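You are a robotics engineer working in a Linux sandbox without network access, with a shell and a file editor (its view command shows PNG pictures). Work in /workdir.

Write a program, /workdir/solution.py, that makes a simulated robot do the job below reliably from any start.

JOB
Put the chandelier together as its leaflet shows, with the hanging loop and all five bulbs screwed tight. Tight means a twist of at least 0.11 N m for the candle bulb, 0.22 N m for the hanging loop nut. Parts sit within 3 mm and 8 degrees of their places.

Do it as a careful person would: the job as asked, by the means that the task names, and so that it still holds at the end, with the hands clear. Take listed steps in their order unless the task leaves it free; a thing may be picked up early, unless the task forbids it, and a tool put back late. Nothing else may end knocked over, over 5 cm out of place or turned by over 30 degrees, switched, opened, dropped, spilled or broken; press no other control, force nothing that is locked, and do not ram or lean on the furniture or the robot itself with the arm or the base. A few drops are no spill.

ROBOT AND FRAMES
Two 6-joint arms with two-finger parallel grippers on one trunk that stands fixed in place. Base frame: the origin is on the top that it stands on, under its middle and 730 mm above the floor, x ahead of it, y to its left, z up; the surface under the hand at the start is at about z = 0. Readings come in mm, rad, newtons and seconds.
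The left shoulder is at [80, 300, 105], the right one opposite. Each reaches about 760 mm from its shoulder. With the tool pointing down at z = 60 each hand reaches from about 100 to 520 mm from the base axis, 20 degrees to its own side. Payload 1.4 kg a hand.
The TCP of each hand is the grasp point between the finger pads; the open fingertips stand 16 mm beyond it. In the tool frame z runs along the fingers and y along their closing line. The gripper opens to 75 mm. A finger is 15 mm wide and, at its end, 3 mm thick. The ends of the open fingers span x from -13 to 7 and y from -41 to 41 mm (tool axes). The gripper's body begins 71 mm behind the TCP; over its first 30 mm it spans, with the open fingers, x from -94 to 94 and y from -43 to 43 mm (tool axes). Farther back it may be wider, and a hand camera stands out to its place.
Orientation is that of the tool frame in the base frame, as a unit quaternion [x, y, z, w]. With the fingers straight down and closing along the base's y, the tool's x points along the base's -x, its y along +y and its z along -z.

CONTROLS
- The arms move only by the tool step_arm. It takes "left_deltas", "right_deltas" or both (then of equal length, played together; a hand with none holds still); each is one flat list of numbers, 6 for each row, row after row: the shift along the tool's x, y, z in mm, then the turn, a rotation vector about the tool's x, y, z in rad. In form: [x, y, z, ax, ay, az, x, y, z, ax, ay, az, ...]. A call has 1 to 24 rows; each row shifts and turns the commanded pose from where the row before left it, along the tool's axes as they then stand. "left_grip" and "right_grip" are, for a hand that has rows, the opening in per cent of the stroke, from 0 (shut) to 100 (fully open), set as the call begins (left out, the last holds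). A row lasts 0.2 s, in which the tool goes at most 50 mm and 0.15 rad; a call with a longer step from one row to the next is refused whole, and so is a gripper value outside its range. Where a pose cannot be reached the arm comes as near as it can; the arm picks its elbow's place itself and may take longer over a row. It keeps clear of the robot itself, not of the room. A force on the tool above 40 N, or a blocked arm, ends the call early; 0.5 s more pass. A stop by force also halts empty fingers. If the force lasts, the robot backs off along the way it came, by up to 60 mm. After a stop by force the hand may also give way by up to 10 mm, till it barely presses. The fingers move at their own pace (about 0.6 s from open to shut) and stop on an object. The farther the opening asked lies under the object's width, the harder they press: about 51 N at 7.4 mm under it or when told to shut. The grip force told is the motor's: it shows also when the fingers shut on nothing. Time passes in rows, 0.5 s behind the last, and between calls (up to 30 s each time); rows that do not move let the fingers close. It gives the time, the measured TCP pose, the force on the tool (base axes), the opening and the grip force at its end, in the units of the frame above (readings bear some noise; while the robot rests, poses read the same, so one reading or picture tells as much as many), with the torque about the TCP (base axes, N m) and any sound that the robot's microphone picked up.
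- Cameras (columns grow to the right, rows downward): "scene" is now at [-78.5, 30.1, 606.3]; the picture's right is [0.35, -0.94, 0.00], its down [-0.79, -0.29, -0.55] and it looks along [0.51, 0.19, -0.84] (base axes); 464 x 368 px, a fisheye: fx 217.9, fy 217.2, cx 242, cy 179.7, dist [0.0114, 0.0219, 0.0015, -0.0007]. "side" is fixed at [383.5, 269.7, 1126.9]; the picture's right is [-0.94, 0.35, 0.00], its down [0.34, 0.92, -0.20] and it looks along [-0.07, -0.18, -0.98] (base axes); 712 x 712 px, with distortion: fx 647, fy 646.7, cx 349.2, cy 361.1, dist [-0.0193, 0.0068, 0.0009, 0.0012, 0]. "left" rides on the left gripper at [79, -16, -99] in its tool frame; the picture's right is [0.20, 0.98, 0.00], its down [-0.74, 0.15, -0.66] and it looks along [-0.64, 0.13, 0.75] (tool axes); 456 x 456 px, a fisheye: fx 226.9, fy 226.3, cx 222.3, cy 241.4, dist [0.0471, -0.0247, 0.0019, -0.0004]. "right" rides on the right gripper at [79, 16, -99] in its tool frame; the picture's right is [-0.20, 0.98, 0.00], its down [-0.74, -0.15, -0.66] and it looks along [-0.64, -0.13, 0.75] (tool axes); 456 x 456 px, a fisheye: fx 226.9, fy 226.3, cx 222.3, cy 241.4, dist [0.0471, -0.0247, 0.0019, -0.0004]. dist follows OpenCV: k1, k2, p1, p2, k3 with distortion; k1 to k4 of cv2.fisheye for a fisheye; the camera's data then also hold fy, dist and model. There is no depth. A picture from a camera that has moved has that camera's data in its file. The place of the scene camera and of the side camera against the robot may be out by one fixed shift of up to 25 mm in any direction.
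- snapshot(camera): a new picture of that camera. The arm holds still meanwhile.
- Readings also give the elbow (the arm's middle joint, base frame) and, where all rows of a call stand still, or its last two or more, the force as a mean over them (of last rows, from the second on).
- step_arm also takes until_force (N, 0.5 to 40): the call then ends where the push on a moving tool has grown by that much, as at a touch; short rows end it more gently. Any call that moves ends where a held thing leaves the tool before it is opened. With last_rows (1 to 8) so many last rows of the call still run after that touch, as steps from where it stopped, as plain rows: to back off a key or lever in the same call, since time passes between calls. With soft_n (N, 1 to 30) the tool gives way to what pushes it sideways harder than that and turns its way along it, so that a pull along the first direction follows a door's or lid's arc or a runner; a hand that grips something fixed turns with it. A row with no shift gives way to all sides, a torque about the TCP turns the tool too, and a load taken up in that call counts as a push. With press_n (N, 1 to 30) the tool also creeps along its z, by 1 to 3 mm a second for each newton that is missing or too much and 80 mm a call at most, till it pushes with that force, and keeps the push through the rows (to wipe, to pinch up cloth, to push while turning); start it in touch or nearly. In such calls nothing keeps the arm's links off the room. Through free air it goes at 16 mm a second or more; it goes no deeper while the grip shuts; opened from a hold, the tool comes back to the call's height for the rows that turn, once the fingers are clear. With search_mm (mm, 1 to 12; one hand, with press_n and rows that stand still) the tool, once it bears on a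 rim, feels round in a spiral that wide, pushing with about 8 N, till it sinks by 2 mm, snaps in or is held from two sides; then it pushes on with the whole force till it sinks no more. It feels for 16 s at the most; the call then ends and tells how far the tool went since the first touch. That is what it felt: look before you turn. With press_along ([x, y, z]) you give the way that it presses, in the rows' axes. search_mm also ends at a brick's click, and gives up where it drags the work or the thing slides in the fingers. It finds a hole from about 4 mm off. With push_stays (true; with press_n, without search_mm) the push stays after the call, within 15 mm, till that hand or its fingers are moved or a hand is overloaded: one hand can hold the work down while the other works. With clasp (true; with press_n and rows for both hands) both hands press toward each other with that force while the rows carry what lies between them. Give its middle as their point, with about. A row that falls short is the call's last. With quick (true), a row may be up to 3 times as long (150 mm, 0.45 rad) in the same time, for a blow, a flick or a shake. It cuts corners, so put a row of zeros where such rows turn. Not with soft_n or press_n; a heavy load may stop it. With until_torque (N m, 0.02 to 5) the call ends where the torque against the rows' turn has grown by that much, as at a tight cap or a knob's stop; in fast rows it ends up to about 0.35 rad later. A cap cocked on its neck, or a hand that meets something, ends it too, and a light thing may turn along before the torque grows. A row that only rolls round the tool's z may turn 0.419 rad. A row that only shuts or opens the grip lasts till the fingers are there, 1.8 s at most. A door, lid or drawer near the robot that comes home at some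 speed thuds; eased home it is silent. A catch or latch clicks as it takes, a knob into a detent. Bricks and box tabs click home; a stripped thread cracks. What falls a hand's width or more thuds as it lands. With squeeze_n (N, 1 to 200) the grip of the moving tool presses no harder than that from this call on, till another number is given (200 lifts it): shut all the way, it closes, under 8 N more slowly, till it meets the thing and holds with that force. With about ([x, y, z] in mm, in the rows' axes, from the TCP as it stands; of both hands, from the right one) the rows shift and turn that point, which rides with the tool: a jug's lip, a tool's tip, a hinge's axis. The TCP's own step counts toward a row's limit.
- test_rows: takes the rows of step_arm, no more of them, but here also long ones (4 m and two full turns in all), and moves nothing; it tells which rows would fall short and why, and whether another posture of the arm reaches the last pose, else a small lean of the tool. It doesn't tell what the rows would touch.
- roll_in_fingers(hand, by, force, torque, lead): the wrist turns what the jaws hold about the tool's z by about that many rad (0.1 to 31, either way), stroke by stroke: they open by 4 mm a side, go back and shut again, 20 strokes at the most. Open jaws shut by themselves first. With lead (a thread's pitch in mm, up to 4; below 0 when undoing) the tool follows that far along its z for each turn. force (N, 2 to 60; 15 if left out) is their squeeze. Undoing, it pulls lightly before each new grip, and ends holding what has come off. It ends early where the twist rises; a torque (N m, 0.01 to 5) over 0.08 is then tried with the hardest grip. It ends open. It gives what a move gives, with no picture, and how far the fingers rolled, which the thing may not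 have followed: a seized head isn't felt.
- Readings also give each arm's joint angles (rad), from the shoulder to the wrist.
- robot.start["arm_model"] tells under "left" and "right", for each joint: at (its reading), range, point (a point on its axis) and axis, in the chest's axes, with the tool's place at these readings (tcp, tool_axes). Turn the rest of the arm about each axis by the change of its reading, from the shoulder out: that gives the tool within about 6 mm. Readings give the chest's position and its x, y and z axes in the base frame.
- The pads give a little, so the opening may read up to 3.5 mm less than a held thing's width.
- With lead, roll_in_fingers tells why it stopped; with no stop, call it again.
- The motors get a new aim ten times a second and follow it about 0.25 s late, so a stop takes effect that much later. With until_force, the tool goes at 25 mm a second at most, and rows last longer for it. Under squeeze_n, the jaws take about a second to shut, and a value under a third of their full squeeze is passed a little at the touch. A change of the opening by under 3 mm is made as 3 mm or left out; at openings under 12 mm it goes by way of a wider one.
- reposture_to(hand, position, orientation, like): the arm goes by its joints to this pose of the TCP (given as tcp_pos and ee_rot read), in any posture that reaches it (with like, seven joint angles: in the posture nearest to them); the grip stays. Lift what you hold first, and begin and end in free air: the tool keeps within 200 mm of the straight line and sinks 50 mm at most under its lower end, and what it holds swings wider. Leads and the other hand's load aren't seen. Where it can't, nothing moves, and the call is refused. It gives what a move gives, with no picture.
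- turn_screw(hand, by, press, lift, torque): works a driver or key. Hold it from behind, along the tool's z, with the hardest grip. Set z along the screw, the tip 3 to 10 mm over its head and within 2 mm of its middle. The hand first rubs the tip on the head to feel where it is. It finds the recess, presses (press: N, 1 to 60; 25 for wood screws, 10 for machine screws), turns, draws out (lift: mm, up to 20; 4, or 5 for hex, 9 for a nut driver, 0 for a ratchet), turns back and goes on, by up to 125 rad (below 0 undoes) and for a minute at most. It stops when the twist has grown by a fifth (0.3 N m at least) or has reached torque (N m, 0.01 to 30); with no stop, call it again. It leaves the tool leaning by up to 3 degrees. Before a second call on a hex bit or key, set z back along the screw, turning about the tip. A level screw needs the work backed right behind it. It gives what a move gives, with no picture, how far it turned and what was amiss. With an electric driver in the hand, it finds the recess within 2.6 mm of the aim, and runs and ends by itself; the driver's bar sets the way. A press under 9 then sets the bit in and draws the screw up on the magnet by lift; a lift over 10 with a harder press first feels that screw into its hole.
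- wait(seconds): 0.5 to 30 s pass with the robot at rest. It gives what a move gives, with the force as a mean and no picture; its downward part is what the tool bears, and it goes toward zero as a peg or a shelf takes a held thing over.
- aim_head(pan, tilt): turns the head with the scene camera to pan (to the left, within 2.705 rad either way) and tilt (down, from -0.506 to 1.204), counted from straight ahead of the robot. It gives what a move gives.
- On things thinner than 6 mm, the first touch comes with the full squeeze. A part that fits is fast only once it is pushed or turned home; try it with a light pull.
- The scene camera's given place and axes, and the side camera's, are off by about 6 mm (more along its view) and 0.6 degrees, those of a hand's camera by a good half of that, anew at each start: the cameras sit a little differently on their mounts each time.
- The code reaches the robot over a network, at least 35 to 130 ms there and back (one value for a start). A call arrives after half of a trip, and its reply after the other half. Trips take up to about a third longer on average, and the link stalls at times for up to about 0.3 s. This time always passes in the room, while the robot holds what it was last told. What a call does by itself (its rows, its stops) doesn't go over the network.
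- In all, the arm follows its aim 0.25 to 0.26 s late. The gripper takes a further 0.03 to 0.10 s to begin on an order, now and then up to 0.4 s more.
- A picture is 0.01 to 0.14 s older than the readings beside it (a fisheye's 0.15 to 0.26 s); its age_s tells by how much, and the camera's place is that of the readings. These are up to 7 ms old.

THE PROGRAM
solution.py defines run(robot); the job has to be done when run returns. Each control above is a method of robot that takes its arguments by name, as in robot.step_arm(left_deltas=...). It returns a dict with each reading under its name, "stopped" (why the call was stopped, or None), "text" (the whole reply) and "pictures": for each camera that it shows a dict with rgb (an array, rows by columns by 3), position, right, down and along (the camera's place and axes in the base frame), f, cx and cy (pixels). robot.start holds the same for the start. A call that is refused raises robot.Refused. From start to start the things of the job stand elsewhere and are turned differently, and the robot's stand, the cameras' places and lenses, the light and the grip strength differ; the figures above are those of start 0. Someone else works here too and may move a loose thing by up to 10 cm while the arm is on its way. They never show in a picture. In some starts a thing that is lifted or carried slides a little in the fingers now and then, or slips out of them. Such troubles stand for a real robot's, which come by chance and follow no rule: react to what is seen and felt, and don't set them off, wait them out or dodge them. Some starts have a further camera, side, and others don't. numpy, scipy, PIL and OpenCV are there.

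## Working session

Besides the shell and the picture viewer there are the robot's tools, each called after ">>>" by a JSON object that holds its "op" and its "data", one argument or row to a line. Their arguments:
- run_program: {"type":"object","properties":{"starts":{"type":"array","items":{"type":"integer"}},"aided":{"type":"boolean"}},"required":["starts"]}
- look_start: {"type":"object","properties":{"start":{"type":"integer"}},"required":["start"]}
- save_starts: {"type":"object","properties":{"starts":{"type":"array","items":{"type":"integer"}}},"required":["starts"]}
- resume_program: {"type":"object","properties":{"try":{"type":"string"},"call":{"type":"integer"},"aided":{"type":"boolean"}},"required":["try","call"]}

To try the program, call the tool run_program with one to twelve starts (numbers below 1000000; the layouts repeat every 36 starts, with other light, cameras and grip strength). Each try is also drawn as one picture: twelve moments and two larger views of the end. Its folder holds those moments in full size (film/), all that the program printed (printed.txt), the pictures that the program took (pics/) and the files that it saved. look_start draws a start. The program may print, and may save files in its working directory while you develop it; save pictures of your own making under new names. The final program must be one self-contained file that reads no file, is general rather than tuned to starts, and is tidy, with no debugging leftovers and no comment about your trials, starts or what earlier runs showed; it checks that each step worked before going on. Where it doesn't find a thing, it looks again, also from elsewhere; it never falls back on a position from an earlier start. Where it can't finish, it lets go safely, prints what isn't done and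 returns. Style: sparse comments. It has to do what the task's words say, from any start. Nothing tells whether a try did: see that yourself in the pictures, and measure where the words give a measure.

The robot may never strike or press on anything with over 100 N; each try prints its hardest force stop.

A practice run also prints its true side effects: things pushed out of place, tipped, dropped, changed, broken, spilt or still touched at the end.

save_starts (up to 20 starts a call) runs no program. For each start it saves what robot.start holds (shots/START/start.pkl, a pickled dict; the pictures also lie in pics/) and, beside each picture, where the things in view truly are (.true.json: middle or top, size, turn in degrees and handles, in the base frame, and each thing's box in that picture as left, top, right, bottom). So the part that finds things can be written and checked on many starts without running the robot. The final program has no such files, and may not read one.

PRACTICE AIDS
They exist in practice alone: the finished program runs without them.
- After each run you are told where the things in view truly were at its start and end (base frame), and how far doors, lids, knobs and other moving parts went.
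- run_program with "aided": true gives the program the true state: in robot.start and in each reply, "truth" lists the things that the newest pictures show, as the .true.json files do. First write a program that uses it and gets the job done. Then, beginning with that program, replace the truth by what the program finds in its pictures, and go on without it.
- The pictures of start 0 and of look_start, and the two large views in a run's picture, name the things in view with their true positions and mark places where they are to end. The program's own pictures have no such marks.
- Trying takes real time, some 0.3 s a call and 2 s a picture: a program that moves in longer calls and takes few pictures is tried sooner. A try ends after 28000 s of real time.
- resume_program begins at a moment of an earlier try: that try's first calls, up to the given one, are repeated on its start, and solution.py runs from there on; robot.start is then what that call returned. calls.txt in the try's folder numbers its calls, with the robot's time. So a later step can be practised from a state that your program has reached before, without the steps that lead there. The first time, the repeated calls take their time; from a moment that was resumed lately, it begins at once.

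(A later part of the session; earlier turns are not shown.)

```bash
cd /workdir && cat src/f_search.py src/g_arm.py
```

```text
# ---------------------------------------------------------------- finding things

CELL = 3.0
CORNER = np.array([-30.0, -720.0])
CELLS = (288, 480)
LEVELS = np.arange(6.0, 67, BOARD_TOP)


def plan_points(z, stride=1):
    i, j = (np.mgrid[:CELLS[0]:stride, :CELLS[1]:stride] + (stride - 1) / 2) * CELL
    return np.stack([i + CORNER[0], j + CORNER[1], np.full(i.shape, z)], -1)


class Plan:
    """Level slices through the scene, on which the views vote with the colours they see."""

    def __init__(self, views, levels, others=()):
        self.views, self.levels, self.maps, self.cache = views, levels, [], {}
        middle = plan_points(np.mean(levels), 6)
        self.weights = []
        for view in views:
            near = norm(middle - view.eye, axis=-1)
            seen = near < 750
            seen[seen] = view.sees(middle[seen], others)
            weight = cv2.erode(seen * (view.eye[2] / near * 300 / near) ** 2, np.ones((2, 2)))
            self.weights.append(cv2.resize(weight.astype(np.float32), CELLS[::-1]))
            self.maps.append([view.project(plan_points(z, 4)).astype(np.float32) for z in levels])

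    def slices(self, finishes):
        key = tuple(finishes)
        if key not in self.cache:
            total = np.zeros((len(self.levels), *CELLS), np.float32)
            for view, weight, maps in zip(self.views, self.weights, self.maps):
                chance = view.chance(finishes)
                for layer, pixels in zip(total, maps):
                    layer += weight * cv2.remap(chance, cv2.resize(pixels, CELLS[::-1]), None, cv2.INTER_LINEAR)
            self.cache[key] = total / (sum(self.weights) + 0.05)
        return self.cache[key]

    def vote(self, shape, finishes, attitude, yaws, band=(5, 13)):
        """How well the shape, so posed and turned by the best of yaws, fits at each cell; and that yaw."""
        n = int((shape.radius + norm(apply(attitude, shape.centre)[:2]) + band[1]) / CELL)
        grid = np.mgrid[-n:n + 1, -n:n + 1, :1].transpose(3, 1, 2, 0) * CELL
        d = shape.distance(apply(inverse(attitude), grid + self.levels[:, None, None, None] * UP))
        inside, around = d < 1.5, (d > band[0]) & (d < band[1])
        kernels = (inside / max(inside.sum(), 1) - around / around.sum()).astype(np.float32)
        best, which = np.full(CELLS, -1, np.float32), np.zeros(CELLS, np.float32)
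        for yaw in yaws:
            spin = cv2.getRotationMatrix2D((n, n), np.degrees(yaw), 1)
            score = sum(cv2.filter2D(layer, -1, cv2.warpAffine(k, spin, k.shape), borderType=cv2.BORDER_CONSTANT)
                        for layer, k in zip(self.slices(finishes), kernels) if k.any())
            which[score > best] = yaw
            best = np.maximum(best, score)
        return best, which

    def best_place(self, shape, finishes, z, yaws, allowed=True, band=(5, 13)):
        score, yaw = self.vote(shape, finishes, shift(0, 0, z), yaws, band)
        cell = np.unravel_index((score * allowed).argmax(), CELLS)
        return np.r_[CORNER + np.multiply(cell, CELL), yaw[cell]]


def attitudes(kind, tumbled):
    """The ways a part can rest on a level top, each with the headings worth trying."""
    headings = np.arange(16) * np.pi / 8
    tilts = {"vase": [0, 1.87], "ball": [0, 1.571], "sleeve": [0, 1.571], "bulb": [1.6], "loop": [0, 1.84]}.get(kind, [0])
    if tumbled and kind in ("foot", "vase", "neck", "cup"):
        tilts = tilts + [np.pi]
    out = []
    for tilt in tilts:
        T = turn(1, tilt) @ turn(2, np.pi / 2)
        low = apply(T, SKINS[kind])[:, 2].min()
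        count = 16 if np.sin(tilt) > 0.5 and kind not in ("ball", "sleeve") else 1
        count = 8 if (kind, tilt) in (("loop", 0), ("sleeve", 1.571)) else count
        out.append((shift(-apply(T, SHAPES[kind].centre) * [1, 1, 0] - UP * low) @ T, headings[:count]))
    return out


def on_board(board, points, margin=0.0):
    return (abs(apply(inverse(board.pose), points)[..., :2]) < BOARD_SIZE + margin).all(-1)


def peaks(score, least, count):
    top = (score >= cv2.dilate(score, np.ones((9, 9)))) & (score > least)
    cells = np.argwhere(top)[np.argsort(-score[top])]
    return [tuple(c) for c in cells[:count]]


def candidates(plan, board, kind, allowed, count, tumbled):
    """Likely poses of parts of one kind: for each spot, one pose per attitude, the best first."""
    high = on_board(board, plan_points(0))
    scores, yaws, poses = [], [], []
    for T, headings in attitudes(kind, tumbled):
        low, up = (plan.vote(SHAPES[kind], FINISHES[kind], shift(0, 0, z) @ T, headings) for z in (0, BOARD_TOP))
        scores.append(np.where(high, up[0], low[0]))
        yaws.append(np.where(high, up[1], low[1]))
        poses.append(T)
    out = []
    for i, j in peaks(np.max(scores, 0) * allowed, 0.1, count):
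        found = []
        for score, yaw, T in zip(scores, yaws, poses):
            i0, j0 = max(i - 4, 0), max(j - 4, 0)
            window = score[i0:i + 5, j0:j + 5]
            cell = tuple(np.add(np.unravel_index(window.argmax(), window.shape), (i0, j0)))
            place = shift(*(CORNER + np.multiply(cell, CELL)), BOARD_TOP * high[cell])
            found.append((float(score[cell]), place @ turn(2, yaw[cell]) @ T))
        out.append(sorted(found, key=lambda f: -f[0]))
    return out


def freedom(kind, pose, mm, rad):
    """Covariance of a part's pose; a turn about its own axis matters only for the loop."""
    axis = np.outer(pose[:3, 2], pose[:3, 2])
    cov = np.zeros((6, 6))
    cov[:3, :3] = np.diag(np.ones(3) * mm) ** 2
    cov[3:, 3:] = rad ** 2 * (np.eye(3) - (0 if kind == "loop" else 0.999) * axis)
    return cov


def moved(thing, pose, x):
    """The pose after a shift and a turn about the thing's centre."""
    middle = shift(thing.shape.centre)
    return nudged(pose @ middle, x) @ inverse(middle)


def fit_thing(thing, views, others, cov, reach):
    start = thing.pose

    def terms_at(x, reach, spacing):
        thing.pose = moved(thing, start, x)
        edges = [Edges(view, thing, reach, others, spacing) for view in views]
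        return [(e, e.rates(thing.centre)) for e in edges]

    fit = Fit(terms_at, cov, reach, 0.5)
    thing.pose = moved(thing, start, fit.x)
    return fit


def coloured(thing, views, others=()):
    """The share of a part that shows its own colour."""
    points, shares = apply(thing.pose, SKINS[thing.kind][::2]), []
    for view in views:
        pixels = view.project(points[view.sees(points, [o for o in others if o is not thing])]).round().astype(int)
        shares += list(view.chances[FINISHES[thing.kind][0], pixels[:, 1], pixels[:, 0]] / 255)
    return np.mean(shares) if shares else 0.0


def nearest_views(views, point, others, count):
    probes = point + np.r_[np.eye(3), -np.eye(3)] * 12
    share = np.array([v.sees(probes, others).mean() / norm(v.eye - point) for v in views])
    return [views[i] for i in np.argsort(-share)[:count] if share[i] > 0]


def find_parts(views, board, wanted, known, tumbled=False):
    """Finds up to the wanted number of each kind, beside the known things."""
    known = [t for t in known if t is not board]
    plan = Plan(views, LEVELS, known)
    allowed = cv2.blur(plan.slices([PLY, PINE])[0], (25, 25)) > 0.25
    parts, doubtful, guesses = [], [], []
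    for kind, count in wanted.items():
        spots = candidates(plan, board, kind, allowed, count + (7 if FINISHES[kind] == [BRASS] else 2), tumbled)
        guesses += [(spot[0][0], kind, [T for vote, T in spot if vote > 0.6 * spot[0][0]]) for spot in spots]
    if "cup" in wanted:
        guesses += [(2, "cup", [board.pose @ shift(x, y, 8)]) for x, y in PEGS[3][1]]

    def is_free(part):
        return sum(t.kind == part.kind for t in parts) < wanted[part.kind] and all(
            norm(t.centre - part.centre) > 20 and t.distance(part.centre) > 4 for t in known + parts)

    for vote, kind, poses in sorted(guesses, key=lambda g: -g[0]):
        part, others = Thing(SHAPES[kind], poses[0], kind), known + parts
        if not is_free(part):
            continue
        near = nearest_views(views, part.centre, others, 4)
        if vote == 2:
            parts += [part] if coloured(part, near, others) > 0.4 else []
            continue
        score, part = best_fit(kind, poses, near, others)
        if score > 0.45 and is_free(part):
            parts.append(part)
        elif score > 0.22:
            doubtful.append((score + vote / 2, part))
    for _, part in sorted(doubtful, key=lambda d: -d[0]):
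        if is_free(part):
            parts.append(part)
    return parts


def find_leaflet(views, others):
    front = box((0, -210, 0), (24, 210, 12), PAPER)
    plan = Plan(views, np.array([8.0]), others)
    x, y, yaw = plan.best_place(front, [GLASS, CREAM], 0, np.linspace(-0.6, 0.6, 25), plan_points(0)[..., 0] > 450)
    leaflet = Thing(LEAFLET, shift(x, y, 0) @ turn(2, yaw), "leaflet")
    cov = np.diag([12, 20, 0.1, 1e-3, 1e-3, 0.04]) ** 2
    fit_thing(leaflet, nearest_views(views, leaflet.centre, others, 3), others, cov, 12)
    return leaflet


def best_fit(kind, poses, views, others):
    results, middle = [], shift(SHAPES[kind].centre)
    if kind in ("bulb", "vase"):
        poses = poses + [nudged(T @ middle, np.r_[0, 0, 0, 0, 0, np.pi]) @ inverse(middle) for T in poses if T[2, 2] < 0.5]
    for pose in poses:
        part = Thing(SHAPES[kind], pose, kind)
        for mm, rad, reach in ((4, 0.3 if FINISHES[kind] == [BRASS] else 0.2, 7), (1.5, 0.12, 2.5)):
            fit = fit_thing(part, views, others, freedom(kind, part.pose, mm, rad), reach)
        results.append((fit.support()[0] * np.sqrt(coloured(part, views, others)), part))
    return max(results, key=lambda r: r[0])


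# ---------------------------------------------------------------- moving an arm

BAND = np.array([8.5, 6, 18, 21, 20, 13.5]) / 1000
BAND_PER_LOAD = np.array([0, 2.2, 0, 0, 0, 0]) / 1000
JITTER = np.array([0.9, 2, 2.2, 2, 1.7, 1.8]) / 1000
SUBSETS = np.array(list(itertools.product([0, 1], repeat=6)))
STROKE = 75.0
AMPLE = 30.0


class Stuck(Exception):
    """A step didn't work out."""


class Missing(Stuck):
    """A part isn't where it was thought to be."""

    def __init__(self, part):
        super().__init__(f"lost sight of a {part.kind}")
        self.part = part


def gaps(centres, radii, things, table):
    """For each row of balls, the least room to the things and perhaps the table, up to AMPLE."""
    room = np.minimum(centres[..., 2] - radii + (2 if table else 999), AMPLE)
    low, high = centres.min(1) - radii.max(), centres.max(1) + radii.max()
    for thing in things:
        centre, reach = thing.centre, thing.shape.radius + thing.margin + AMPLE
        rows = np.flatnonzero(norm(np.clip(centre, low, high) - centre, axis=1) < reach)
        i, j = np.nonzero(((centres[rows] - centre) ** 2).sum(-1) < (reach + radii) ** 2)
        if len(i):
            i = rows[i]
            room[i, j] = np.minimum(room[i, j], thing.distance(centres[i, j]) - radii[j] - thing.margin)
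    return room.min(1)


def placed(poses, balls):
    return balls[:, :3] @ np.swapaxes(poses[:, :3, :3], 1, 2) + poses[:, None, :3, 3]


def between(waypoints, step=0.03):
    """Postures close together along straight joint moves."""
    waypoints = np.array(waypoints)
    k, t = spread(abs(np.diff(waypoints, axis=0)).max(1), step)
    return np.vstack([waypoints[k] + t[:, None] * (waypoints[k + 1] - waypoints[k]), waypoints[-1]])


class Arm(ArmModel):
    """An arm that is led by its joints, each of which trails its aim by a dead band."""

    def __init__(self, robot, side):
        super().__init__(side, EYE)
        self.robot, self.reply = robot, robot.start
        self.aim, self.band, self.unsure = self.told_joints(), BAND.copy(), np.zeros(6, bool)
        self.read(robot.start)
        tool = shift(robot.start[side + "_tcp_pos"])
        tool[:3, :3] = Rotation.from_quat(robot.start[side + "_ee_rot"]).as_matrix()
        self.told_mount = inverse(tool) @ View(robot.start["pictures"][side]).told
        self.woods, self.grip = [], STROKE

    def told_joints(self):
        q = np.array(self.reply[self.side + "_joint angles"])[[0, 1, 3, 4, 5, 6]] - np.r_[0, 0, 1, 1, 1, 0] * np.pi / 2
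        return q * ([-1, 1, 1, 1, 1, 1] if self.side == "left" else [1, 1, 1, 1, -1, -1])

    def read(self, reply):
        self.reply = reply
        self.q, self.opening = self.told_joints(), reply[self.side + "_gripper_width"]
        self.strain = np.clip((self.aim - self.q) / 0.012, -1, 1)

    def snap(self):
        view = View(self.robot.snapshot(camera=self.side)["pictures"][self.side])
        self.q = solve_joints(self.side, view.told @ inverse(self.told_mount))[0]
        view.side, view.state = self.side, (self.q, self.strain, self.opening)
        return view

    def clearance(self, qs, things, opening=None, cargo=(), table=True):
        """The room in each posture. Cargo is points that ride on the tool."""
        qs = np.reshape(qs, (-1, 6))
        hand = hand_balls(self.side, self.opening if opening is None else opening)
        hand = np.vstack([hand, np.insert(np.reshape(cargo, (-1, 3)), 3, 0, axis=1)])
        out = [np.zeros(0)]
        for first in range(0, len(qs), 500):
            poses = self.base @ np.array(link_poses(self.side, qs[first:first + 500]))
            groups = [(poses[6], hand)] + [(poses[k], np.array(b, float)) for k, b in LINK_BALLS.items()]
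            centres = np.concatenate([placed(*g) for g in groups], 1)
            room = gaps(centres, np.concatenate([b[:, 3] for _, b in groups]), things, table)
            own = UPPER_ARM.distance(placed(inverse(poses[1]) @ poses[6], hand[::-3])) - hand[::-3, 3]
            out.append(np.minimum(room, own.min(1) - 15))
        return np.concatenate(out)

    def play(self, aims, **options):
        """Runs rows through these aims. Tells whether they ran to their end."""
        for first in range(0, len(aims), 24):
            poses = forward(self.side, [self.aim, *aims[first:first + 24]])
            rows = [untwist(T) for T in inverse(poses[:-1]) @ poses[1:]]
            reply = self.robot.step_arm(**{self.side + "_deltas": np.concatenate(rows).tolist()}, **options)
            self.aim = np.array(aims[first:first + 24][-1])
            self.read(reply)
            if reply["stopped"] or "out of reach" in reply["text"] or abs(self.aim - self.q).max() > 0.15:
                self.aim, self.unsure = self.q.copy(), np.ones(6, bool)
                return False
        return True

    def move(self, postures, speed=40.0, free=True, **options):
        """Goes through true postures at speed mm a row. In free air it learns the dead bands."""
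        aims, last = [self.aim], self.posture
        for goal in postures:
            way = np.sign(goal - last) * (abs(goal - last) > 1e-6)
            for q, slack in [(last, 0.75)] * (speed < 25) + [(goal, 1)]:
                band = self.band + BAND_PER_LOAD * abs(load(self.side, q))
                aim = np.clip(q - self.deviation(q, way) + way * band * slack, LOW - 0.025, HIGH + 0.025)
                aims.append(np.where((aim - aims[-1]) * way > 0, aim, aims[-1]) if slack < 1 else
                            np.where(way, aim, aims[-1]))
            far, last = abs(goal - last) > 0.01, goal
        fine = np.vstack([self.aim, between(aims, 0.01)])
        poses = forward(self.side, fine)
        shifts = norm(np.diff(poses[:, :3, 3], axis=0), axis=1)
        turns = norm(np.diff(poses[:, :3, :3], axis=0), axis=(1, 2)) / np.sqrt(2)
        time = np.r_[0, np.cumsum(np.maximum(shifts / speed, turns / min(0.135, speed / 100)) + 1e-9)]
        pace = np.ones(int(np.ceil(time[-1])))
        if len(pace) > 2:
            pace = np.r_[0.3, 0.7, pace[2:], 0.7, 0.3]
        ticks = np.cumsum(pace) / pace.sum() * time[-1]
        rows = np.stack([np.interp(ticks, time, joint) for joint in fine.T], 1)
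        done = self.play([*rows, rows[-1]], **options)
        if done and free:
            surplus = (self.aim - self.q - way * band) * abs(way)
            found = surplus * (far & self.unsure)
            surplus = np.clip(np.where(far | (surplus * way > 0.006), surplus - found, 0), -0.02, 0.02)
            self.aim, self.unsure = self.aim - found - 0.5 * surplus, self.unsure & ~far
            self.band = np.clip(self.band + 0.12 * surplus * way, 0.4 * BAND - 0.002, 1.6 * BAND + 0.004)
        return done

    def line(self, goal):
        """Postures that take the tool straight to the goal pose."""
        start = self.tool
        way = offset(start, goal)
        count = int(max(norm(way[:3]) / 15, norm(way[3:]) / 0.1)) + 1
        qs, room = self.joints(np.array([nudged(start, way * (k + 1) / count) for k in range(count)]))
        if room.min() < -0.03:
            raise Stuck("out of reach")
        return qs

    def adjust(self, point, error, tolerance, free=True):
        """Shifts and turns a point of the tool by error, with as few joints as will do."""
        J = about(self.tool[:3, 3], point) @ jacobian(self.side, self.posture) / np.array(tolerance)[:, None]
        wish = error / tolerance
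        A = J * SUBSETS[:, None]
        steps = np.linalg.solve(np.swapaxes(A, 1, 2) @ A + 100 * np.eye(6), (wish @ A)[..., None])[..., 0]
        scatter = JITTER * np.where(steps * self.strain < 0, 2, 1) * SUBSETS
        cost = ((steps @ J.T - wish) ** 2).sum(1) + scatter ** 2 @ (J ** 2).sum(0)
        step = steps[cost.argmin()]
        if step.any():
            self.move([self.posture + step], 12, free)
        return step.any()

    def set_grip(self, opening, squeeze=200):
        self.grip = opening
        self.play([self.aim], squeeze_n=squeeze, **{self.side + "_grip": 100 * opening / STROKE})

    def route(self, goal, things, cargo=(), opening=None):
        """Waypoints to a posture that keep clear of things, or None."""
        start = self.posture
        ends = self.clearance([start, goal], things, opening, cargo)

        def is_clear(waypoints, berth):
            for step in (0.25, 0.025):
                qs = between(waypoints, step)
                away = np.stack([abs(qs - start).max(1), abs(qs - goal).max(1)], 1)
                if (self.clearance(qs, things, opening, cargo) < np.minimum((ends - 2 + 60 * away).min(1), berth)).any():
                    return False
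            return True

        def lifted(q, count):
            T = forward(self.side, q)
            ups = [nudged(T, np.r_[RANDOM.normal(0, 50, 2), RANDOM.uniform(20, 260), RANDOM.normal(0, 0.35, 3)])
                   for _ in range(count)]
            qs, room = solve_joints(self.side, np.array(ups), self.errors[ZERO])
            qs = qs[room > 0.03]
            return list(qs[self.clearance(qs, things, opening, cargo) > 12])

        def length(waypoints):
            return abs(np.diff(waypoints, axis=0) * [1.5, 1.5, 1.2, 1, 0.8, 0.7]).max(1).sum()

        for berth, count in ((20, 40), (12, 120), (6, 300)):
            if is_clear([start, goal], berth):
                return [goal]
            first, last = lifted(start, count), lifted(goal, count)
            vias = first + last + lifted((start + goal) / 2, count)
            for via in sorted(vias, key=lambda v: length([start, v, goal]))[:count // 2]:
                if is_clear([start, via, goal], berth):
                    return [via, goal]
            first = [v for v in first[:count // 4] if is_clear([start, v], berth)]
            last = [v for v in last[:count // 4] if is_clear([v, goal], berth)]
            for a, b in sorted(itertools.product(first, last), key=lambda p: length([start, *p, goal]))[:count // 2]:
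                if is_clear([a, b], berth):
                    return [a, b, goal]
        return None
```

```bash
cd /workdir && cat src/h_plan.py src/i_bench.py
```

```text
# ---------------------------------------------------------------- choosing grips

# Per kind: the heights at which the pads may close on it, its width there, and the squeeze.
HOLDS = {"foot": ([7], 54, 18), "vase": ([15], 43.8, 15), "ball": ([17], 38.4, 15), "neck": ([6.5], 32, 15),
         "loop": ([RING_HEIGHT], 37.2, 20), "cup": ([9.5], 52, 10), "sleeve": ([12, 28, 44], 25, 9),
         "bulb": ([43], 35, 18)}
PADS = [((-4, 0, 2), 0), ((-1.5, 0, 8), 0.3), ((2, 0, 12.5), 0.9)]
TILTS = np.radians(np.arange(-120, 121, 7.5))
HEADING_STEP = np.pi / 18
HEADINGS = turn(2, np.arange(36) * HEADING_STEP)
SCREWED = ("loop", "bulb")


class Grips:
    """The ways to hold a kind of part, as tool poses in the part's frame before it is turned about its axis."""

    def __init__(self, kind):
        heights, self.width, self.squeeze = HOLDS[kind]
        ways = list(itertools.product(heights, PADS, TILTS))
        self.poses = np.array([tool_pose((0, 0, h), 0, tilt) @ shift(-np.array(pad)) for h, (pad, _), tilt in ways])
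        self.costs = np.array([cost for _, (_, cost), _ in ways])
        self.openings = [min(self.width + extra, STROKE) for extra in (16, 8)]
        self.sides = np.arange(36) % 18 == 9 if kind == "loop" else np.ones(36, bool)


GRIPS = {kind: Grips(kind) for kind in SHAPES}


def effort(arm, tools, things, opening, wanted=True):
    """The cost of each tool pose: infinite if out of reach or blocked, nought if there is room to spare."""
    qs, room = arm.joints(tools)
    ok = (room > 0.04) & (tools[..., 2, 3] > 5) & wanted
    cost = np.full(room.shape, np.inf)
    gap = arm.clearance(qs[ok], things, opening)
    cramped = np.maximum(7 - gap, 0) ** 2 / 8
    strained = np.maximum(0.22 - room[ok], 0) ** 2 * 100 + qs[ok][:, 4:] ** 2 @ [0.15, 0.06]
    cost[ok] = np.where(gap > 0.8, cramped + strained, np.inf)
    return cost


def flips(part):
    """The poses that a part may be taken to have."""
    if part.kind not in ("sleeve", "ball"):
        return [part.pose]
    middle = shift(part.shape.centre)
    return [part.pose, part.pose @ middle @ FLIP @ inverse(middle)]


class Seat:
    """Where a part goes: its pose when home, and how far above that it first meets the frame."""

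    def __init__(self, kind, frame, x, y, z, mouth):
        self.kind, self.frame, self.local, self.depth = kind, frame, shift(x, y, z), mouth - z

    def pose(self, height=0.0):
        return self.frame.pose @ self.local @ shift(0, 0, height)

    @property
    def mouth(self):
        return self.pose(self.depth)


HOVER = 9.0


def swing_counts(free):
    """For each heading, how many steps the tool can turn clockwise from it."""
    count, run = np.zeros(free.shape, int), free
    for k in range(1, 22):
        run = run & np.roll(free, k, -1)
        count += run
    return count


def seat_efforts(arm, seat, holds, things):
    """For each hold and heading: the cost of putting the part on, and the height at which to let go."""
    opening = GRIPS[seat.kind].openings[-1]
    turned = HEADINGS @ holds[:, None]
    cost = effort(arm, seat.pose(seat.depth + HOVER) @ turned, things, opening)
    if seat.kind in SCREWED:
        lower = effort(arm, seat.pose(seat.depth - 3) @ turned, things, opening, cost < np.inf)
        swing = swing_counts(lower < 4)
        short = np.where(swing >= 3, np.maximum(10 - swing, 0) ** 2 / 10, np.inf)
        return np.maximum(cost, lower) + short, np.full(cost.shape, seat.depth - 3)
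    best, release = np.full(cost.shape, np.inf), np.zeros(cost.shape)
    for height in np.linspace(seat.depth - 12, 0, int(seat.depth / 12) + 1):
        cost = np.maximum(cost, effort(arm, seat.pose(height) @ turned, things, opening, cost < best))
        total = cost + (height / 25) ** 2
        release[total < best] = height
        best = np.minimum(best, total)
    return best, release


def pick_efforts(arm, kind, pose, things, wanted):
    """For each grip and side: the cost of taking the part so, and the opening to come with."""
    grips = GRIPS[kind]
    tools = pose @ HEADINGS @ grips.poses[:, None]
    wanted = wanted[:, None] & grips.sides
    costs = np.array([effort(arm, tools, things, opening, wanted) for opening in grips.openings])
    return costs.min(0) + grips.costs[:, None], np.array(grips.openings)[costs.argmin(0)]


def way_out(arm, tool, things, opening, cargo=(), lengths=(6, 14, 26, 42)):
    """The direction in which the tool best leaves this pose, and the room on that way."""
    back = -tool[:3, 2]
    ways = np.vstack([UP, unit(UP + back), back, *(unit(HEADINGS[::3, :3, 0] + UP * rise) for rise in (1.7, 0.35))])
    qs, room = arm.joints(shift(ways[:, None] * np.array(lengths)[:, None]) @ tool)
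    gap = arm.clearance(qs, things, opening, cargo).reshape(room.shape)
    gap = np.where(room > 0.02, np.minimum(gap, 5), -9).min(1)
    best = (gap - 0.02 * np.arange(len(ways))).argmax()
    return ways[best], gap[best]


class Pick:
    """A way to take up a part that is taken to have this pose."""

    def __init__(self, cost, arm, part, pose, hold, opening):
        self.cost, self.arm, self.part, self.pose, self.hold, self.opening = cost, arm, part, pose, hold, opening

    def find_ways(self, things):
        """Works out the ways in and out; tells whether there are any."""
        tool, kind = self.pose @ self.hold, self.part.kind
        self.way_in, room_in = way_out(self.arm, tool, things, self.opening)
        others = [t for t in things if t is not self.part]
        self.way_up, room_up = way_out(self.arm, tool, others, GRIPS[kind].width, apply(inverse(self.hold), SKINS[kind]))
        return room_in > 0.3 and room_up > -1


def best_pick(arm, part, things, onward):
    """The cheapest pick, given the onward cost of each grip; None if there is none."""
    options = []
    for pose in flips(part):
        cost, opening = pick_efforts(arm, part.kind, pose, things, onward < np.inf)
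        cost += onward[:, None]
        for g, side in zip(*np.unravel_index(np.argsort(cost, None)[:12], cost.shape)):
            if cost[g, side] < np.inf:
                hold = HEADINGS[side] @ GRIPS[part.kind].poses[g]
                options.append(Pick(cost[g, side], arm, part, pose, hold, opening[g, side]))
    return next((p for p in sorted(options, key=lambda p: p.cost) if p.find_ways(things)), None)


def vantage(arm, target, across, things):
    """A tool pose from which the camera sees the target well, looking along the level direction across."""
    bearing, far, rise, aside, tilt = np.array(list(itertools.product(
        np.arange(24) * np.pi / 12, (170, 230, 300), (0.15, 0.5), (-0.6, 0, 0.6), (0.25, 0.55, 0.85)))).T
    eyes = target + far[:, None] * unit(np.stack([-np.cos(bearing), -np.sin(bearing), rise], 1))
    tools = tool_pose(eyes, bearing + aside, tilt) @ shift(-arm.mount[:3, 3])
    tools = np.concatenate([arm.tool[None], tools])
    qs, room = arm.joints(tools)
    cameras = tools @ arm.mount
    sight = target - cameras[:, :3, 3]
    cost = norm(sight, axis=1) / (abs(unit(sight) @ across) + 0.01) + 25 * abs(qs - arm.posture).max(1)
    cost[0] *= 0.8
    ok = np.flatnonzero((room > 0.06) & (angle_between(sight, cameras[:, :3, 2]) < 0.8))
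    ok = ok[arm.clearance(qs[ok], things, STROKE) > 18]
    probes = target + np.array([(0, 0, -22), (0, 0, -8), (0, 0, 6), (0, 0, 20)]) + 10 * np.cross(UP, across) * [[1], [-1], [1], [-1]]
    best = (np.inf, None)
    for k in ok[np.argsort(cost[ok])]:
        if cost[k] > best[0]:
            break
        eye = cameras[k, :3, 3]
        near = probes + 32 * unit(eye - probes)
        hidden = np.any([t.hides(near, eye, -2) for t in things + hand_things(tools[k], STROKE)], 0)
        best = min(best, (cost[k] * (1 + 2 * hidden.mean()), k), key=lambda b: b[0])
    return None if best[1] is None else tools[best[1]]


# ---------------------------------------------------------------- looking round

# Survey poses: reach from the shoulder, bearing toward the middle, height, tilt, roll and turn of the lean.
HIGH_VIEWS = [(230, 45, 290, 42, 0, 0), (330, 15, 300, 50, 0, 30), (330, 15, 300, 50, 75, 0), (330, 50, 310, 50, -50, -25)]
LOW_VIEWS = [(200, 60, 175, 12, 0, 0), (200, 20, 170, 5, 0, 0), (200, -20, 170, 5, 0, 0), (200, -55, 170, 5, 0, 0),
             (350, -20, 180, 18, 0, 0), (350, 10, 200, 25, 0, 0), (400, -10, 200, 30, 86, 0), (280, 10, 200, 20, -86, 0)]
PARKED = (220, -15, 280, 42, 0, 0)


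def survey_pose(side, reach, bearing, height, tilt, roll, lean):
    bearing, roll, lean = -SIDES[side] * np.radians([bearing, roll, lean])
    point = shoulder(side) * [1, 1, 0] + [reach * np.cos(bearing), reach * np.sin(bearing), height]
    return tool_pose(point, bearing + lean, np.radians(tilt), roll)


class Bench:
    """What the robot knows of the work top, and how it looks and gets about there."""

    def __init__(self, robot):
        self.arms = {side: Arm(robot, side) for side in SIDES}
        self.est = Estimate(self.arms)
        self.frame, self.board = self.est.frame, self.est.board
        self.loose, self.furniture = [], []
        for side in SIDES:
            view = View(robot.start["pictures"][side])
            self.tint(self.arms[side], view)
            self.est.find_mount(side, view)
        self.robot_things = [Thing(MAST, EYE, margin=8)] + [
            Thing(STAND, shift(shoulder(side) * [1, 1, 0]), margin=3) for side in SIDES]

    def other(self, arm):
        return self.arms["left" if arm.side == "right" else "right"]

    def things(self, arm=None, without=None):
        """All that an arm has to keep clear of."""
        out = self.robot_things + self.furniture + self.loose + list(self.est.mounted)
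        if self.frame in self.est.landmarks:
            out.append(self.frame)
        if self.board in self.est.landmarks:
            out += self.est.jig
        if arm:
            out += self.other(arm).body(margin=22)
        return [t for t in out if t is not without]

    def cargo(self, arm):
        part = self.est.part
        return apply(inverse(arm.tool) @ part.pose, SKINS[part.kind][::2]) if self.est.holder == arm.side else ()

    def go(self, arm, tool, opening=None):
        """Takes the tool to a pose round all that is in the way."""
        goal, room = arm.joints(tool)
        if room < 0:
            raise Stuck("out of reach")
        self.make_room(arm, goal)
        route = arm.route(goal, self.things(arm), self.cargo(arm), opening)
        if route is None and self.park(self.other(arm)):
            route = arm.route(goal, self.things(arm), self.cargo(arm), opening)
        if route is None:
            raise Stuck("no free way")
        options = {} if opening is None else {arm.side + "_grip": 100 * opening / STROKE}
        if not arm.move(route, 30 if self.est.holder == arm.side else 42, **options):
            raise Stuck("the arm was stopped")
        self.est.set()

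    def make_room(self, arm, postures, margin=25):
        if arm.clearance(postures, self.other(arm).body(), table=False).min() < margin:
            self.park(self.other(arm))

    def park(self, arm):
        """Tells whether the arm moved."""
        goal = arm.joints(survey_pose(arm.side, *PARKED))[0]
        route = abs(goal - arm.posture).max() > 0.15 and arm.route(goal, self.things(arm), self.cargo(arm))
        return bool(route) and arm.move(route)

    def snap(self, arm):
        view = arm.snap()
        view.other_arm = self.other(arm).body()
        self.est.travel(arm.side)
        self.est.pose_view(view)
        self.tint(arm, view)
        return view

    @staticmethod
    def tint(arm, view):
        """Gives a view its camera's colour of the work top."""
        if len(arm.woods) < 12 and (wood := view.wood_colour()) is not None:
            arm.woods.append(wood)
        view.wood = np.median(arm.woods, 0) if arm.woods else USUAL_WOOD

    def track(self, view):
        """Takes in a picture. Tells whether it shows the followed part where it was thought to be."""
        est, others = self.est, self.loose + self.furniture

        def lacks(fit, shape, least, points):
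            share, count = fit.support(shape)
            return share < least and count > points

        fit = est.trial(view, others)
        if lacks(fit, FRAME, 0.42, 100) or lacks(fit, BOARD, 0.2, 150):
            before = est.x.copy(), est.cov.copy()
            for remedy in range(3):
                est.doubt_arm(view.side, 5 * (remedy == 0))
                est.doubt(self.frame, 10 * (remedy == 1))
                if remedy == 2:
                    self.seek_frame(view)
                again = est.trial(view, others)
                note("retry", remedy, fit.support(FRAME), again.support(FRAME), fit.support(BOARD), again.support(BOARD))
                if again.support(FRAME)[0] > 0.45 or again.support()[0] > fit.support()[0] + 0.15:
                    fit = again
                    break
            else:
                est.cov = before[1]
                est.set(before[0])
                est.pose_view(view)
                return False
        seen = est.part is not None and not lacks(fit, est.part.shape, 0.3, -1)
        if est.part and lacks(fit, est.part.shape, 0.3, 25):
            before = est.cov.copy()
            est.doubt_part(5, 0.25)
            again = est.trial(view, others)
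            note("retry part", fit.support(est.part.shape), again.support(est.part.shape))
            seen = not lacks(again, est.part.shape, 0.33, 25)
            if not seen:
                record(self, view, again)
                est.cov = before
                return False
            fit = again
        est.accept(view, fit)
        record(self, view, fit)
        return seen

    def look(self, arm):
        return self.track(self.snap(arm))

    def seek_frame(self, view):
        plan = Plan([view], np.array([18.0, 45, 75, 110, 140]))
        spots = plan_points(0)
        allowed = (spots[..., 0] > 170) & (spots[..., 0] < 620) & (abs(spots[..., 1]) < 380)
        place = plan.best_place(FRAME, [BRONZE, BLACK], BOARD_TOP, np.arange(18) * np.pi / 45, allowed, (8, 20))
        if self.frame in self.est.landmarks:
            known = self.est.x[Estimate.PLACES["frame"]][2]
            place[2] = known + wrap((place[2] - known) * 5) / 5
        self.est.put(self.frame, place, 20)

    def survey_views(self, poses):
        for arm in self.arms.values():
            for pose in poses:
                tool = survey_pose(arm.side, *pose)
                q, room = arm.joints(tool)
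                if room > 0.01 and arm.clearance(q, self.things(arm), STROKE)[0] > 20:
                    self.go(arm, tool, STROKE)
                    yield self.snap(arm)
            self.park(arm)

    def recall(self, views):
        """Goes through earlier pictures again."""
        now = {side: (arm.q, arm.strain, arm.opening) for side, arm in self.arms.items()}
        for view in views:
            arm = self.arms[view.side]
            arm.q, arm.strain, arm.opening = view.state
            view.wood = np.median(arm.woods, 0)
            self.est.travel(view.side)
            self.track(view)
        for side, arm in self.arms.items():
            arm.q, arm.strain, arm.opening = now[side]
            self.est.travel(side)

    def survey(self):
        """Calibrates the arms on the frame and the board, and finds the parts."""
        for arm in self.arms.values():
            raised = arm.joints(shift(0, 0, 25) @ arm.tool)[0]
            arm.move([raised, arm.joints(survey_pose(arm.side, *PARKED))[0]])
        views = []
        for view in itertools.chain(self.survey_views(HIGH_VIEWS), self.survey_views(LOW_VIEWS)):
            if not views:
                self.seek_frame(view)
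            self.track(view)
            views.append(view)
        self.furniture = [find_leaflet(views, [self.frame])]
        self.furniture[0].margin = 10
        plan = Plan(views, np.array([24.0]), [self.frame])
        near = norm(plan_points(0) - self.frame.pose[:3, 3], axis=-1) < 200
        self.est.put(self.board, plan.best_place(BOARD, [PINE], BOARD_TOP, np.linspace(-0.3, 0.3, 31), near), 4)
        self.recall(views)
        self.loose = find_parts(views, self.board, COUNTS, [self.frame, *self.furniture])
        return views
```

```bash
cd /workdir && cat src/j_job.py && cat dev/hooks.py dev/mk.sh dev/r_thread.py dev/r_thread2.py dev/r_survey.py
```

```text
# ---------------------------------------------------------------- the job

STANDOFF = 42.0
FINE = np.array([0.35, 0.35, 1.0, 0.012, 0.012, 0.1])
COARSE = np.array([0.7, 0.7, 0.7, 0.03, 0.03, 0.03])


class Job(Bench):

    def slide(self, arm, tool, speed=15.0, free=True):
        """Takes the tool straight to a pose."""
        line = arm.line(tool)
        self.make_room(arm, line, 2)
        if not arm.move(line, speed, free):
            raise Stuck("the arm was stopped")
        self.est.set()

    def settle(self, part):
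        """Stands a part exactly upright on the top under it if it nearly is. Tells whether it was."""
        points = apply(part.pose, SKINS[part.kind])
        over = on_board(self.board, points)
        ground = BOARD_TOP * over.any()
        if part.kind == "cup" and abs(points[:, 2].min() - ground - 8) < 3:
            ground += 8
        if abs(part.axis[2]) < 0.994 or over.any() != over.all() or abs(points[:, 2].min() - ground) > 4:
            return False
        axis = UP * np.sign(part.axis[2])
        part.pose = moved(part, part.pose, np.r_[0, 0, 0, np.cross(part.axis, axis)])
        part.pose = shift(0, 0, ground - apply(part.pose, SKINS[part.kind])[:, 2].min()) @ part.pose
        return True

    def close_in(self, arm, eyes, goal):
        """Corrects the open hand's pose by sight for as long as that helps. goal() gives the pose."""
        last = np.inf
        for _ in range(4):
            for eye in eyes:
                self.look(eye)
            error = offset(arm.tool, goal())
            size = norm(error / COARSE)
            note("grasp error", error)
            if size < 2.2 or 4.5 > size > 0.85 * last or not arm.adjust(arm.tool[:3, 3], error, COARSE, False):
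                break
            last = size

    def take(self, pick):
        """Picks a part up."""
        arm, part, est, grips = pick.arm, pick.part, self.est, GRIPS[pick.part.kind]
        part.pose = pick.pose
        est.follow(None)
        self.go(arm, shift(STANDOFF * pick.way_in) @ pick.pose @ pick.hold, pick.opening)
        est.follow(part, None, *(((2.5, 2.5, 0.5), 0.01) if self.settle(part) else (2.5, 0.1)))
        for distance in (14, 0):
            if not self.look(arm):
                raise Missing(part)
            note("take", distance, offset(pick.pose, part.pose))
            pick.pose = part.pose
            if distance and not pick.find_ways(self.things()):
                raise Stuck("no room to grip")
            self.slide(arm, shift(distance * pick.way_in) @ part.pose @ pick.hold, free=distance > 0)
        self.close_in(arm, [arm], lambda: part.pose @ pick.hold)
        arm.set_grip(0, grips.squeeze)
        note("width", arm.opening, grips.width)
        if abs(arm.opening - grips.width + 1) > 4:
            self.let_go(arm, pick.opening)
            raise Missing(part)
        self.loose.remove(part)
        part.pose = shift(-arm.tool[:3, 1] * apply(inverse(arm.tool) @ part.pose, part.shape.centre)[1]) @ part.pose
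        est.follow(part, arm.side, 1.0, 0.06)
        self.slide(arm, shift(STANDOFF * pick.way_up) @ arm.tool)
        self.check_hold(arm)
        note("in hand", untwist(inverse(pick.hold) @ inverse(part.pose) @ arm.tool))

    def check_hold(self, arm):
        part = self.est.part
        if arm.opening < GRIPS[part.kind].width - 8 or not self.look(arm):
            raise Missing(part)

    def let_go(self, arm, opening):
        """Opens the fingers and draws them back."""
        arm.set_grip(opening)
        way, _ = way_out(arm, arm.tool, self.things(), opening)
        self.slide(arm, shift(STANDOFF * way) @ arm.tool, 20)

    def watch(self, arm, target, tools):
        """Posts the other camera where it sees what this arm's own can't. Gives the arms that then see the target."""
        other = self.other(arm)
        sight = target - (tools[0] @ arm.mount)[:3, 3]
        things = self.things() + [t for q in arm.joints(np.array(tools))[0] for t in arm.body(q, 8)]
        tool = vantage(other, target, unit(np.cross(UP, sight)), things + arm.body(margin=8))
        if tool is None:
            self.park(other)
            return [arm]
        if norm(offset(other.tool, tool)) > 1:
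            self.go(other, tool, STROKE)
        note("watch", norm(target - (tool @ other.mount)[:3, 3]))
        return [other, arm]

    def misfit(self, goal):
        """The shift and turn that bring the held part's foot to a pose, apart from a turn about its axis."""
        part = self.est.part
        return np.r_[goal[:3, 3] - part.pose[:3, 3], np.cross(part.axis, goal[:3, 2]) * [1, 1, 0]]

    def tool_for(self, arm, goal):
        part = self.est.part
        return nudged(part.pose, self.misfit(goal)) @ inverse(part.pose) @ arm.tool

    def enter(self, arm, eyes, seat):
        """Lines the held part up with the mouth of its seat and lets it in."""
        est, pressed = self.est, False
        for _ in range(24):
            seen = [self.look(eye) for eye in eyes]
            if not any(seen) or arm.opening < GRIPS[seat.kind].width - 8:
                raise Missing(est.part)
            error = self.misfit(seat.mouth)
            height, aside, lean = -error[2], norm(error[:2]), norm(error[3:])
            note("enter", error[:3], error[3:5] * 1000, seen, est.x[72:75])
            if height < -2.5 and aside < 2.5:
                return
            if pressed or height < 0.5:
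                want = 3.0
            elif height < 5 and aside < 0.6 and lean < 0.035:
                want = -6.0
            else:
                want = np.clip(height, 2.0, 3.0) if height < 12 else 7.0
            pressed = want < 0
            if pressed or height > 12:
                self.slide(arm, self.tool_for(arm, seat.pose(seat.depth + want)), 8 if pressed else 15, not pressed)
            elif not arm.adjust(est.part.pose[:3, 3], self.misfit(seat.pose(seat.depth + want)), FINE, height > 1.5):
                pressed = True
                self.slide(arm, self.tool_for(arm, seat.pose(seat.depth - 6)), 8, False)
            est.doubt_part(*((0.5, 0.03) if pressed else (0.05, 0.002)))
            est.doubt(self.frame, 0.5 if pressed else 0.02)
        raise Stuck("it doesn't go in")

    def put_on(self, arm, seat):
        """Carries the held part to its seat and lowers it; gives the arms that watch."""
        est, part = self.est, self.est.part
        hold = inverse(part.pose) @ arm.tool
        cost, release = seat_efforts(arm, seat, hold[None], self.things())
        k = cost[0].argmin()
        if cost[0, k] == np.inf:
            raise Stuck("held the wrong way")
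        tools = [seat.pose(height) @ HEADINGS[k] @ hold for height in (seat.depth + 20, release[0, k])]
        note("put on", cost[0, k], "release", release[0, k])
        self.go(arm, tools[0])
        est.doubt_part(0.4, 0.02)
        eyes = self.watch(arm, seat.mouth[:3, 3], tools)
        self.enter(arm, eyes, seat)
        if seat.kind in SCREWED:
            return eyes
        height = seat.depth
        while height > release[0, k] + 2:
            want = max(release[0, k], height - 45)
            self.slide(arm, self.tool_for(arm, seat.pose(want)), 10, False)
            est.doubt_part(0.5, 0.03)
            est.doubt(self.frame, 1.0)
            seen = [self.look(eye) for eye in eyes]
            error = self.misfit(seat.pose(want))
            note("lower", want, error[:3], error[3:5] * 1000, seen, est.x[72:75])
            height = want
        return eyes

    def swing(self, arm, axis, angle, sink=0.0, free=False, **options):
        """Turns the tool clockwise about an upright axis while it sinks. Tells whether it went all the way."""
        share = np.linspace(0, 1, int(abs(angle) / 0.12) + 2)[1:]
        qs, _ = arm.joints(axis @ shift(0, 0, -sink * share) @ turn(2, -angle * share) @ inverse(axis) @ arm.tool)
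        done = arm.move(qs, 13, free, **options)
        self.est.set()
        return done

    def mount(self, arm, seat):
        est, part = self.est, self.est.part
        eyes = self.put_on(arm, seat)
        est.follow(None)
        part.pose = seat.pose()
        est.mounted[part] = seat.local
        self.let_go(arm, GRIPS[seat.kind].openings[-1])
        del est.mounted[part]
        est.doubt(self.frame, 1.0)
        est.follow(part, None, 1.0, 0.03)
        seen = [self.look(eye) for eye in eyes]
        note("seated", self.misfit(seat.pose()), seen)
        est.follow(None)
        est.mounted[part] = seat.local

    def choose(self, seat):
        things, picks = self.things(), []
        for arm in self.arms.values():
            onward = seat_efforts(arm, seat, GRIPS[seat.kind].poses, things)[0].min(1)
            picks += [best_pick(arm, part, things, onward) for part in self.loose if part.kind == seat.kind]
        return min(filter(None, picks), key=lambda p: p.cost, default=None)

    def seats(self):
        out, z = [], HUB_TOP
        for kind in ("foot", "vase", "ball", "neck", "loop"):
            out.append(Seat(kind, self.frame, 0, 0, z, STEM_TOP))
            z += SKINS[kind][:, 2].max()
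        spots = [apply(turn(2, k * 0.4 * np.pi), (ARM_SPAN, 0, 0)) for k in range(5)]
        spots.sort(key=lambda p: -apply(self.frame.pose, p)[0])
        for kind, z in (("cup", COLLAR_TOP), ("sleeve", COLLAR_TOP + 2.7), ("bulb", SOCKET_TOP - 11)):
            out += [Seat(kind, self.frame, x, y, z, SOCKET_TOP) for x, y, _ in spots]
        return out
# development hooks: appended after the source
import pickle,io,time,os,sys
np.set_printoptions(precision=2,suppress=True,linewidth=170)
LOG=dict(calls=0,views=0,clock=0,t0=time.process_time())
def note(*a):
    def f(x):
        if isinstance(x,(float,np.floating)): return '%.2f'%x
        if isinstance(x,tuple): return '('+' '.join(map(f,x))+')'
        return str(x)
    print(f"[{LOG['calls']} {LOG['clock']:.0f}s]",*map(f,a),flush=True)
def _static():
    out={}
    def add(name,s):
        out[name]=s
        if isinstance(s,Group):
            for i,(m,_,_) in enumerate(s.members): add(f'{name}.{i}',m)
    for k,v in list(globals().items()):
        if isinstance(v,(Lathe,Tube,Block,Group)) and k.isupper(): add(k,v)
    for k,v in SHAPES.items(): add('S'+k,v)
    for k,v in FINGERS.items(): add(f'F{k}',v)
    return out
STATIC=_static(); IDS={id(v):k for k,v in STATIC.items()}
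class _P(pickle.Pickler):
    def persistent_id(s,o):
        if isinstance(o,Proxy): return 'robot'
        if isinstance(o,type) and globals().get(o.__name__) is o and o.__module__==Thing.__module__: return 'C:'+o.__name__
        return IDS.get(id(o))
def dump(o,path):
    with open(path,'wb') as f: _P(f).dump(o)
def undump(path,robot=None):
    class U(pickle.Unpickler):
        def persistent_load(s,k): return robot if k=='robot' else globals()[k[2:]] if k.startswith('C:') else STATIC[k]
    with open(path,'rb') as f: return U(f).load()
def slim(view):
    v=View.__new__(View); v.__dict__={k:x for k,x in view.__dict__.items() if k!='chances'}; return v
def record(bench,view,fit):
    if not LOG.get('save'): return
    est=bench.est; LOG['views']+=1; n=LOG['calls']
    v=slim(view); v.rgb=cv2.imencode('.png',view.rgb)[1]
    sup={k:fit.support(s) for k,s in (('frame',FRAME),('board',BOARD),('part',est.part.shape if est.part else HUB))}
    with open('views.pkl','ab') as f: _P(f).dump(dict(n=n,view=v,part=est.part,frame=est.frame,mounted=list(est.mounted),loose=bench.loose,sup=sup,x=est.x))
class Proxy:
    def __init__(s,robot): s._r=robot; s.start=robot.start; s.Refused=robot.Refused
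    def __getattr__(s,name):
        f=getattr(s._r,name)
        def call(**k):
            r=f(**k); LOG['calls']+=1; LOG['clock']=r.get('clock',LOG['clock'])
            if name!='snapshot':
                with open('texts.txt','a') as out: print(LOG['calls'],name,{a:b for a,b in k.items() if 'deltas' not in a},r.get('text'),file=out)
            if r.get('stopped'): note('STOPPED',name,r['stopped'])
            for l in r.get('text','').splitlines():
                if name!='snapshot' and not l.startswith(('left_','right_','clock','chest','head')) and 'joints allow' not in l: note('TEXT',l[:200])
            return r
        return call
def _key(r): return '%.1f %s'%(r['clock'],np.round(r['right_joint angles'][:2]+r['left_joint angles'][:2],2).tolist())
def checkpoint(job,label=''):
    for a in job.arms.values(): a.reply={k:v for k,v in a.reply.items() if k!='pictures'}
    dump(job,f"ck_{LOG['calls']}.pkl"); note('checkpoint',label,'cpu %.0f'%(time.process_time()-LOG['t0']))
def resume(robot,*options):
    """options: (run, call, clock); the one whose clock fits is taken"""
    run,call,_=min(options,key=lambda o:abs(o[2]-robot.start['clock'])); print('resumed',run,call,robot.start['clock'])
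    LOG['calls']=call; b=undump(f'/workdir/runs/{run}/ck_{call}.pkl',robot)
    for a in b.arms.values(): a.__dict__.setdefault('unsure',np.zeros(6,bool))
    return b
_move=Arm.move
def _traced(self,postures,speed=40.0,free=True,**o):
    p0,a0,b0=self.posture,self.aim.copy(),self.band.copy(); n=LOG['calls']; r=_move(self,postures,speed,free,**o); g=np.array(postures[-1])
    e=offset(self.base@forward(self.side,g),self.tool); f=lambda x:' '.join('%5.0f'%v for v in x*1000)
    with open('moves.txt','a') as out: print('%4d %s v%2.0f %s| q %s | go %s | miss %s | lag %s | band %s | mm %s'%(LOG['calls'],self.side[0],speed,'F' if free else 'c',' '.join('%5.2f'%v for v in g),f(g-p0),f(self.posture-g),f(self.aim-self.q),' '.join('%2.0f'%v for v in b0*1000),e[:3].round(1)),self.reply.get(self.side+'_ft_force'),file=out)
    return r
Arm.move=_traced
#!/bin/sh
# dev build: source + hooks + the given run() file
cd /workdir && cat src/*.py dev/hooks.py "$1" > solution.py && python3 -m py_compile solution.py && rm -rf __pycache__
def state(b,arm,seat,label):
    e=b.misfit(seat.pose()); r=arm.reply
    note(label,'height %.2f'%-e[2],'aside',e[:2],'lean',(e[3:5]*1000).round(),'frame',b.est.x[72:75]*[1,1,1000],'F',r[arm.side+'_ft_force'],'M',r[arm.side+'_moment'],'w',arm.opening)
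def room(b,arm,seat,tool,sign):
    axis=seat.pose(); angles=np.arange(1,40)*0.08
    cost=effort(arm,axis@turn(2,-sign*angles)@inverse(axis)@tool,b.things(arm),47)
    return 0.08*np.argmax(np.r_[cost,99]>5)
def strokes(b,arm,seat,count,pitch=1.8,**options):
    est=b.est; part=est.part; total=0
    hold=inverse(part.pose)@arm.tool; th=np.arctan2(hold[2,0],-hold[2,2]); note('theta',np.degrees(th))
    hold=tool_pose((0,0,43),0,-th)@shift(4,0,-2)
    def nominal():
        h=-b.misfit(seat.pose())[2]; L=inverse(seat.pose(h))@arm.tool
        return seat.pose(h)@turn(2,np.arctan2(L[1,1],L[0,1])-np.pi/2)@hold
    note('check',offset(arm.tool,nominal()))
    for k in range(count):
        ang=room(b,arm,seat,arm.tool,1)
        done=b.swing(arm,seat.pose(),ang,pitch*ang/6.28+0.5,**options); total+=ang
        est.doubt_part(0.7,0.02); est.doubt(b.frame,2.0)
        b.look(arm); state(b,arm,seat,'swung %.0f total %.0f %s'%(np.degrees(ang),np.degrees(total),done))
        arm.set_grip(52); est.follow(part,None,0.5,0.02); est.doubt(b.frame,0.5)
        T=nominal(); ang=room(b,arm,seat,T,-1); axis=seat.pose()
        qs,_=arm.joints(axis@turn(2,np.linspace(0,ang,int(ang/.12)+2)[1:])@inverse(axis)@T)
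        arm.move(qs,13); est.set()
        b.close_in(arm,[arm],nominal)
        state(b,arm,seat,'   free')
        arm.set_grip(0,GRIPS[seat.kind].squeeze); est.follow(part,arm.side,0.5,0.02)
        checkpoint(b)
def run(robot):
    import traceback
    robot=Proxy(robot); LOG['save']=True
    try:
        b=resume(robot,('016_start0',91,152),('016_start1',76,146)); seat=b.seat; arm=b.arms['right']
        b.park(b.arms['left'])
        b.slide(arm,shift(0,0,-2)@arm.tool,8,False)
        strokes(b,arm,seat,17)
    except Exception: traceback.print_exc(file=sys.stdout)
def state(b,arm,seat,label):
    e=b.misfit(seat.pose()); r=arm.reply
    note(label,'height %.2f'%-e[2],'aside',e[:2],'frame',b.est.x[72:75]*[1,1,1000],'F',r.get(arm.side+'_mean force'),'M',r[arm.side+'_moment'],'w',arm.opening,'lag',((arm.aim-arm.q)*1000).round())
def run(robot):
    import traceback
    robot=Proxy(robot); LOG['save']=True
    try:
        b=resume(robot,('017_start0',157,281)); seat=b.seat; arm=b.arms['right']; est=b.est
        arm.set_grip(0,30); state(b,arm,seat,'start'); T0=arm.tool
        for k in range(13):
            done=b.swing(arm,seat.pose(),0.55 if k==0 else 0.16,0.1,until_torque=0.15)
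            est.doubt_part(0.5,0.02); est.doubt(b.frame,3.0); b.look(arm)
            state(b,arm,seat,'%s turned %.0f'%(done,-np.degrees(offset(T0,arm.tool)[5])))
    except Exception: traceback.print_exc(file=sys.stdout)
def run(robot):
    import traceback
    robot=Proxy(robot); LOG['save']=True
    try:
        b=Job(robot); b.survey(); checkpoint(b,'survey')
    except Exception: traceback.print_exc(file=sys.stdout)
```

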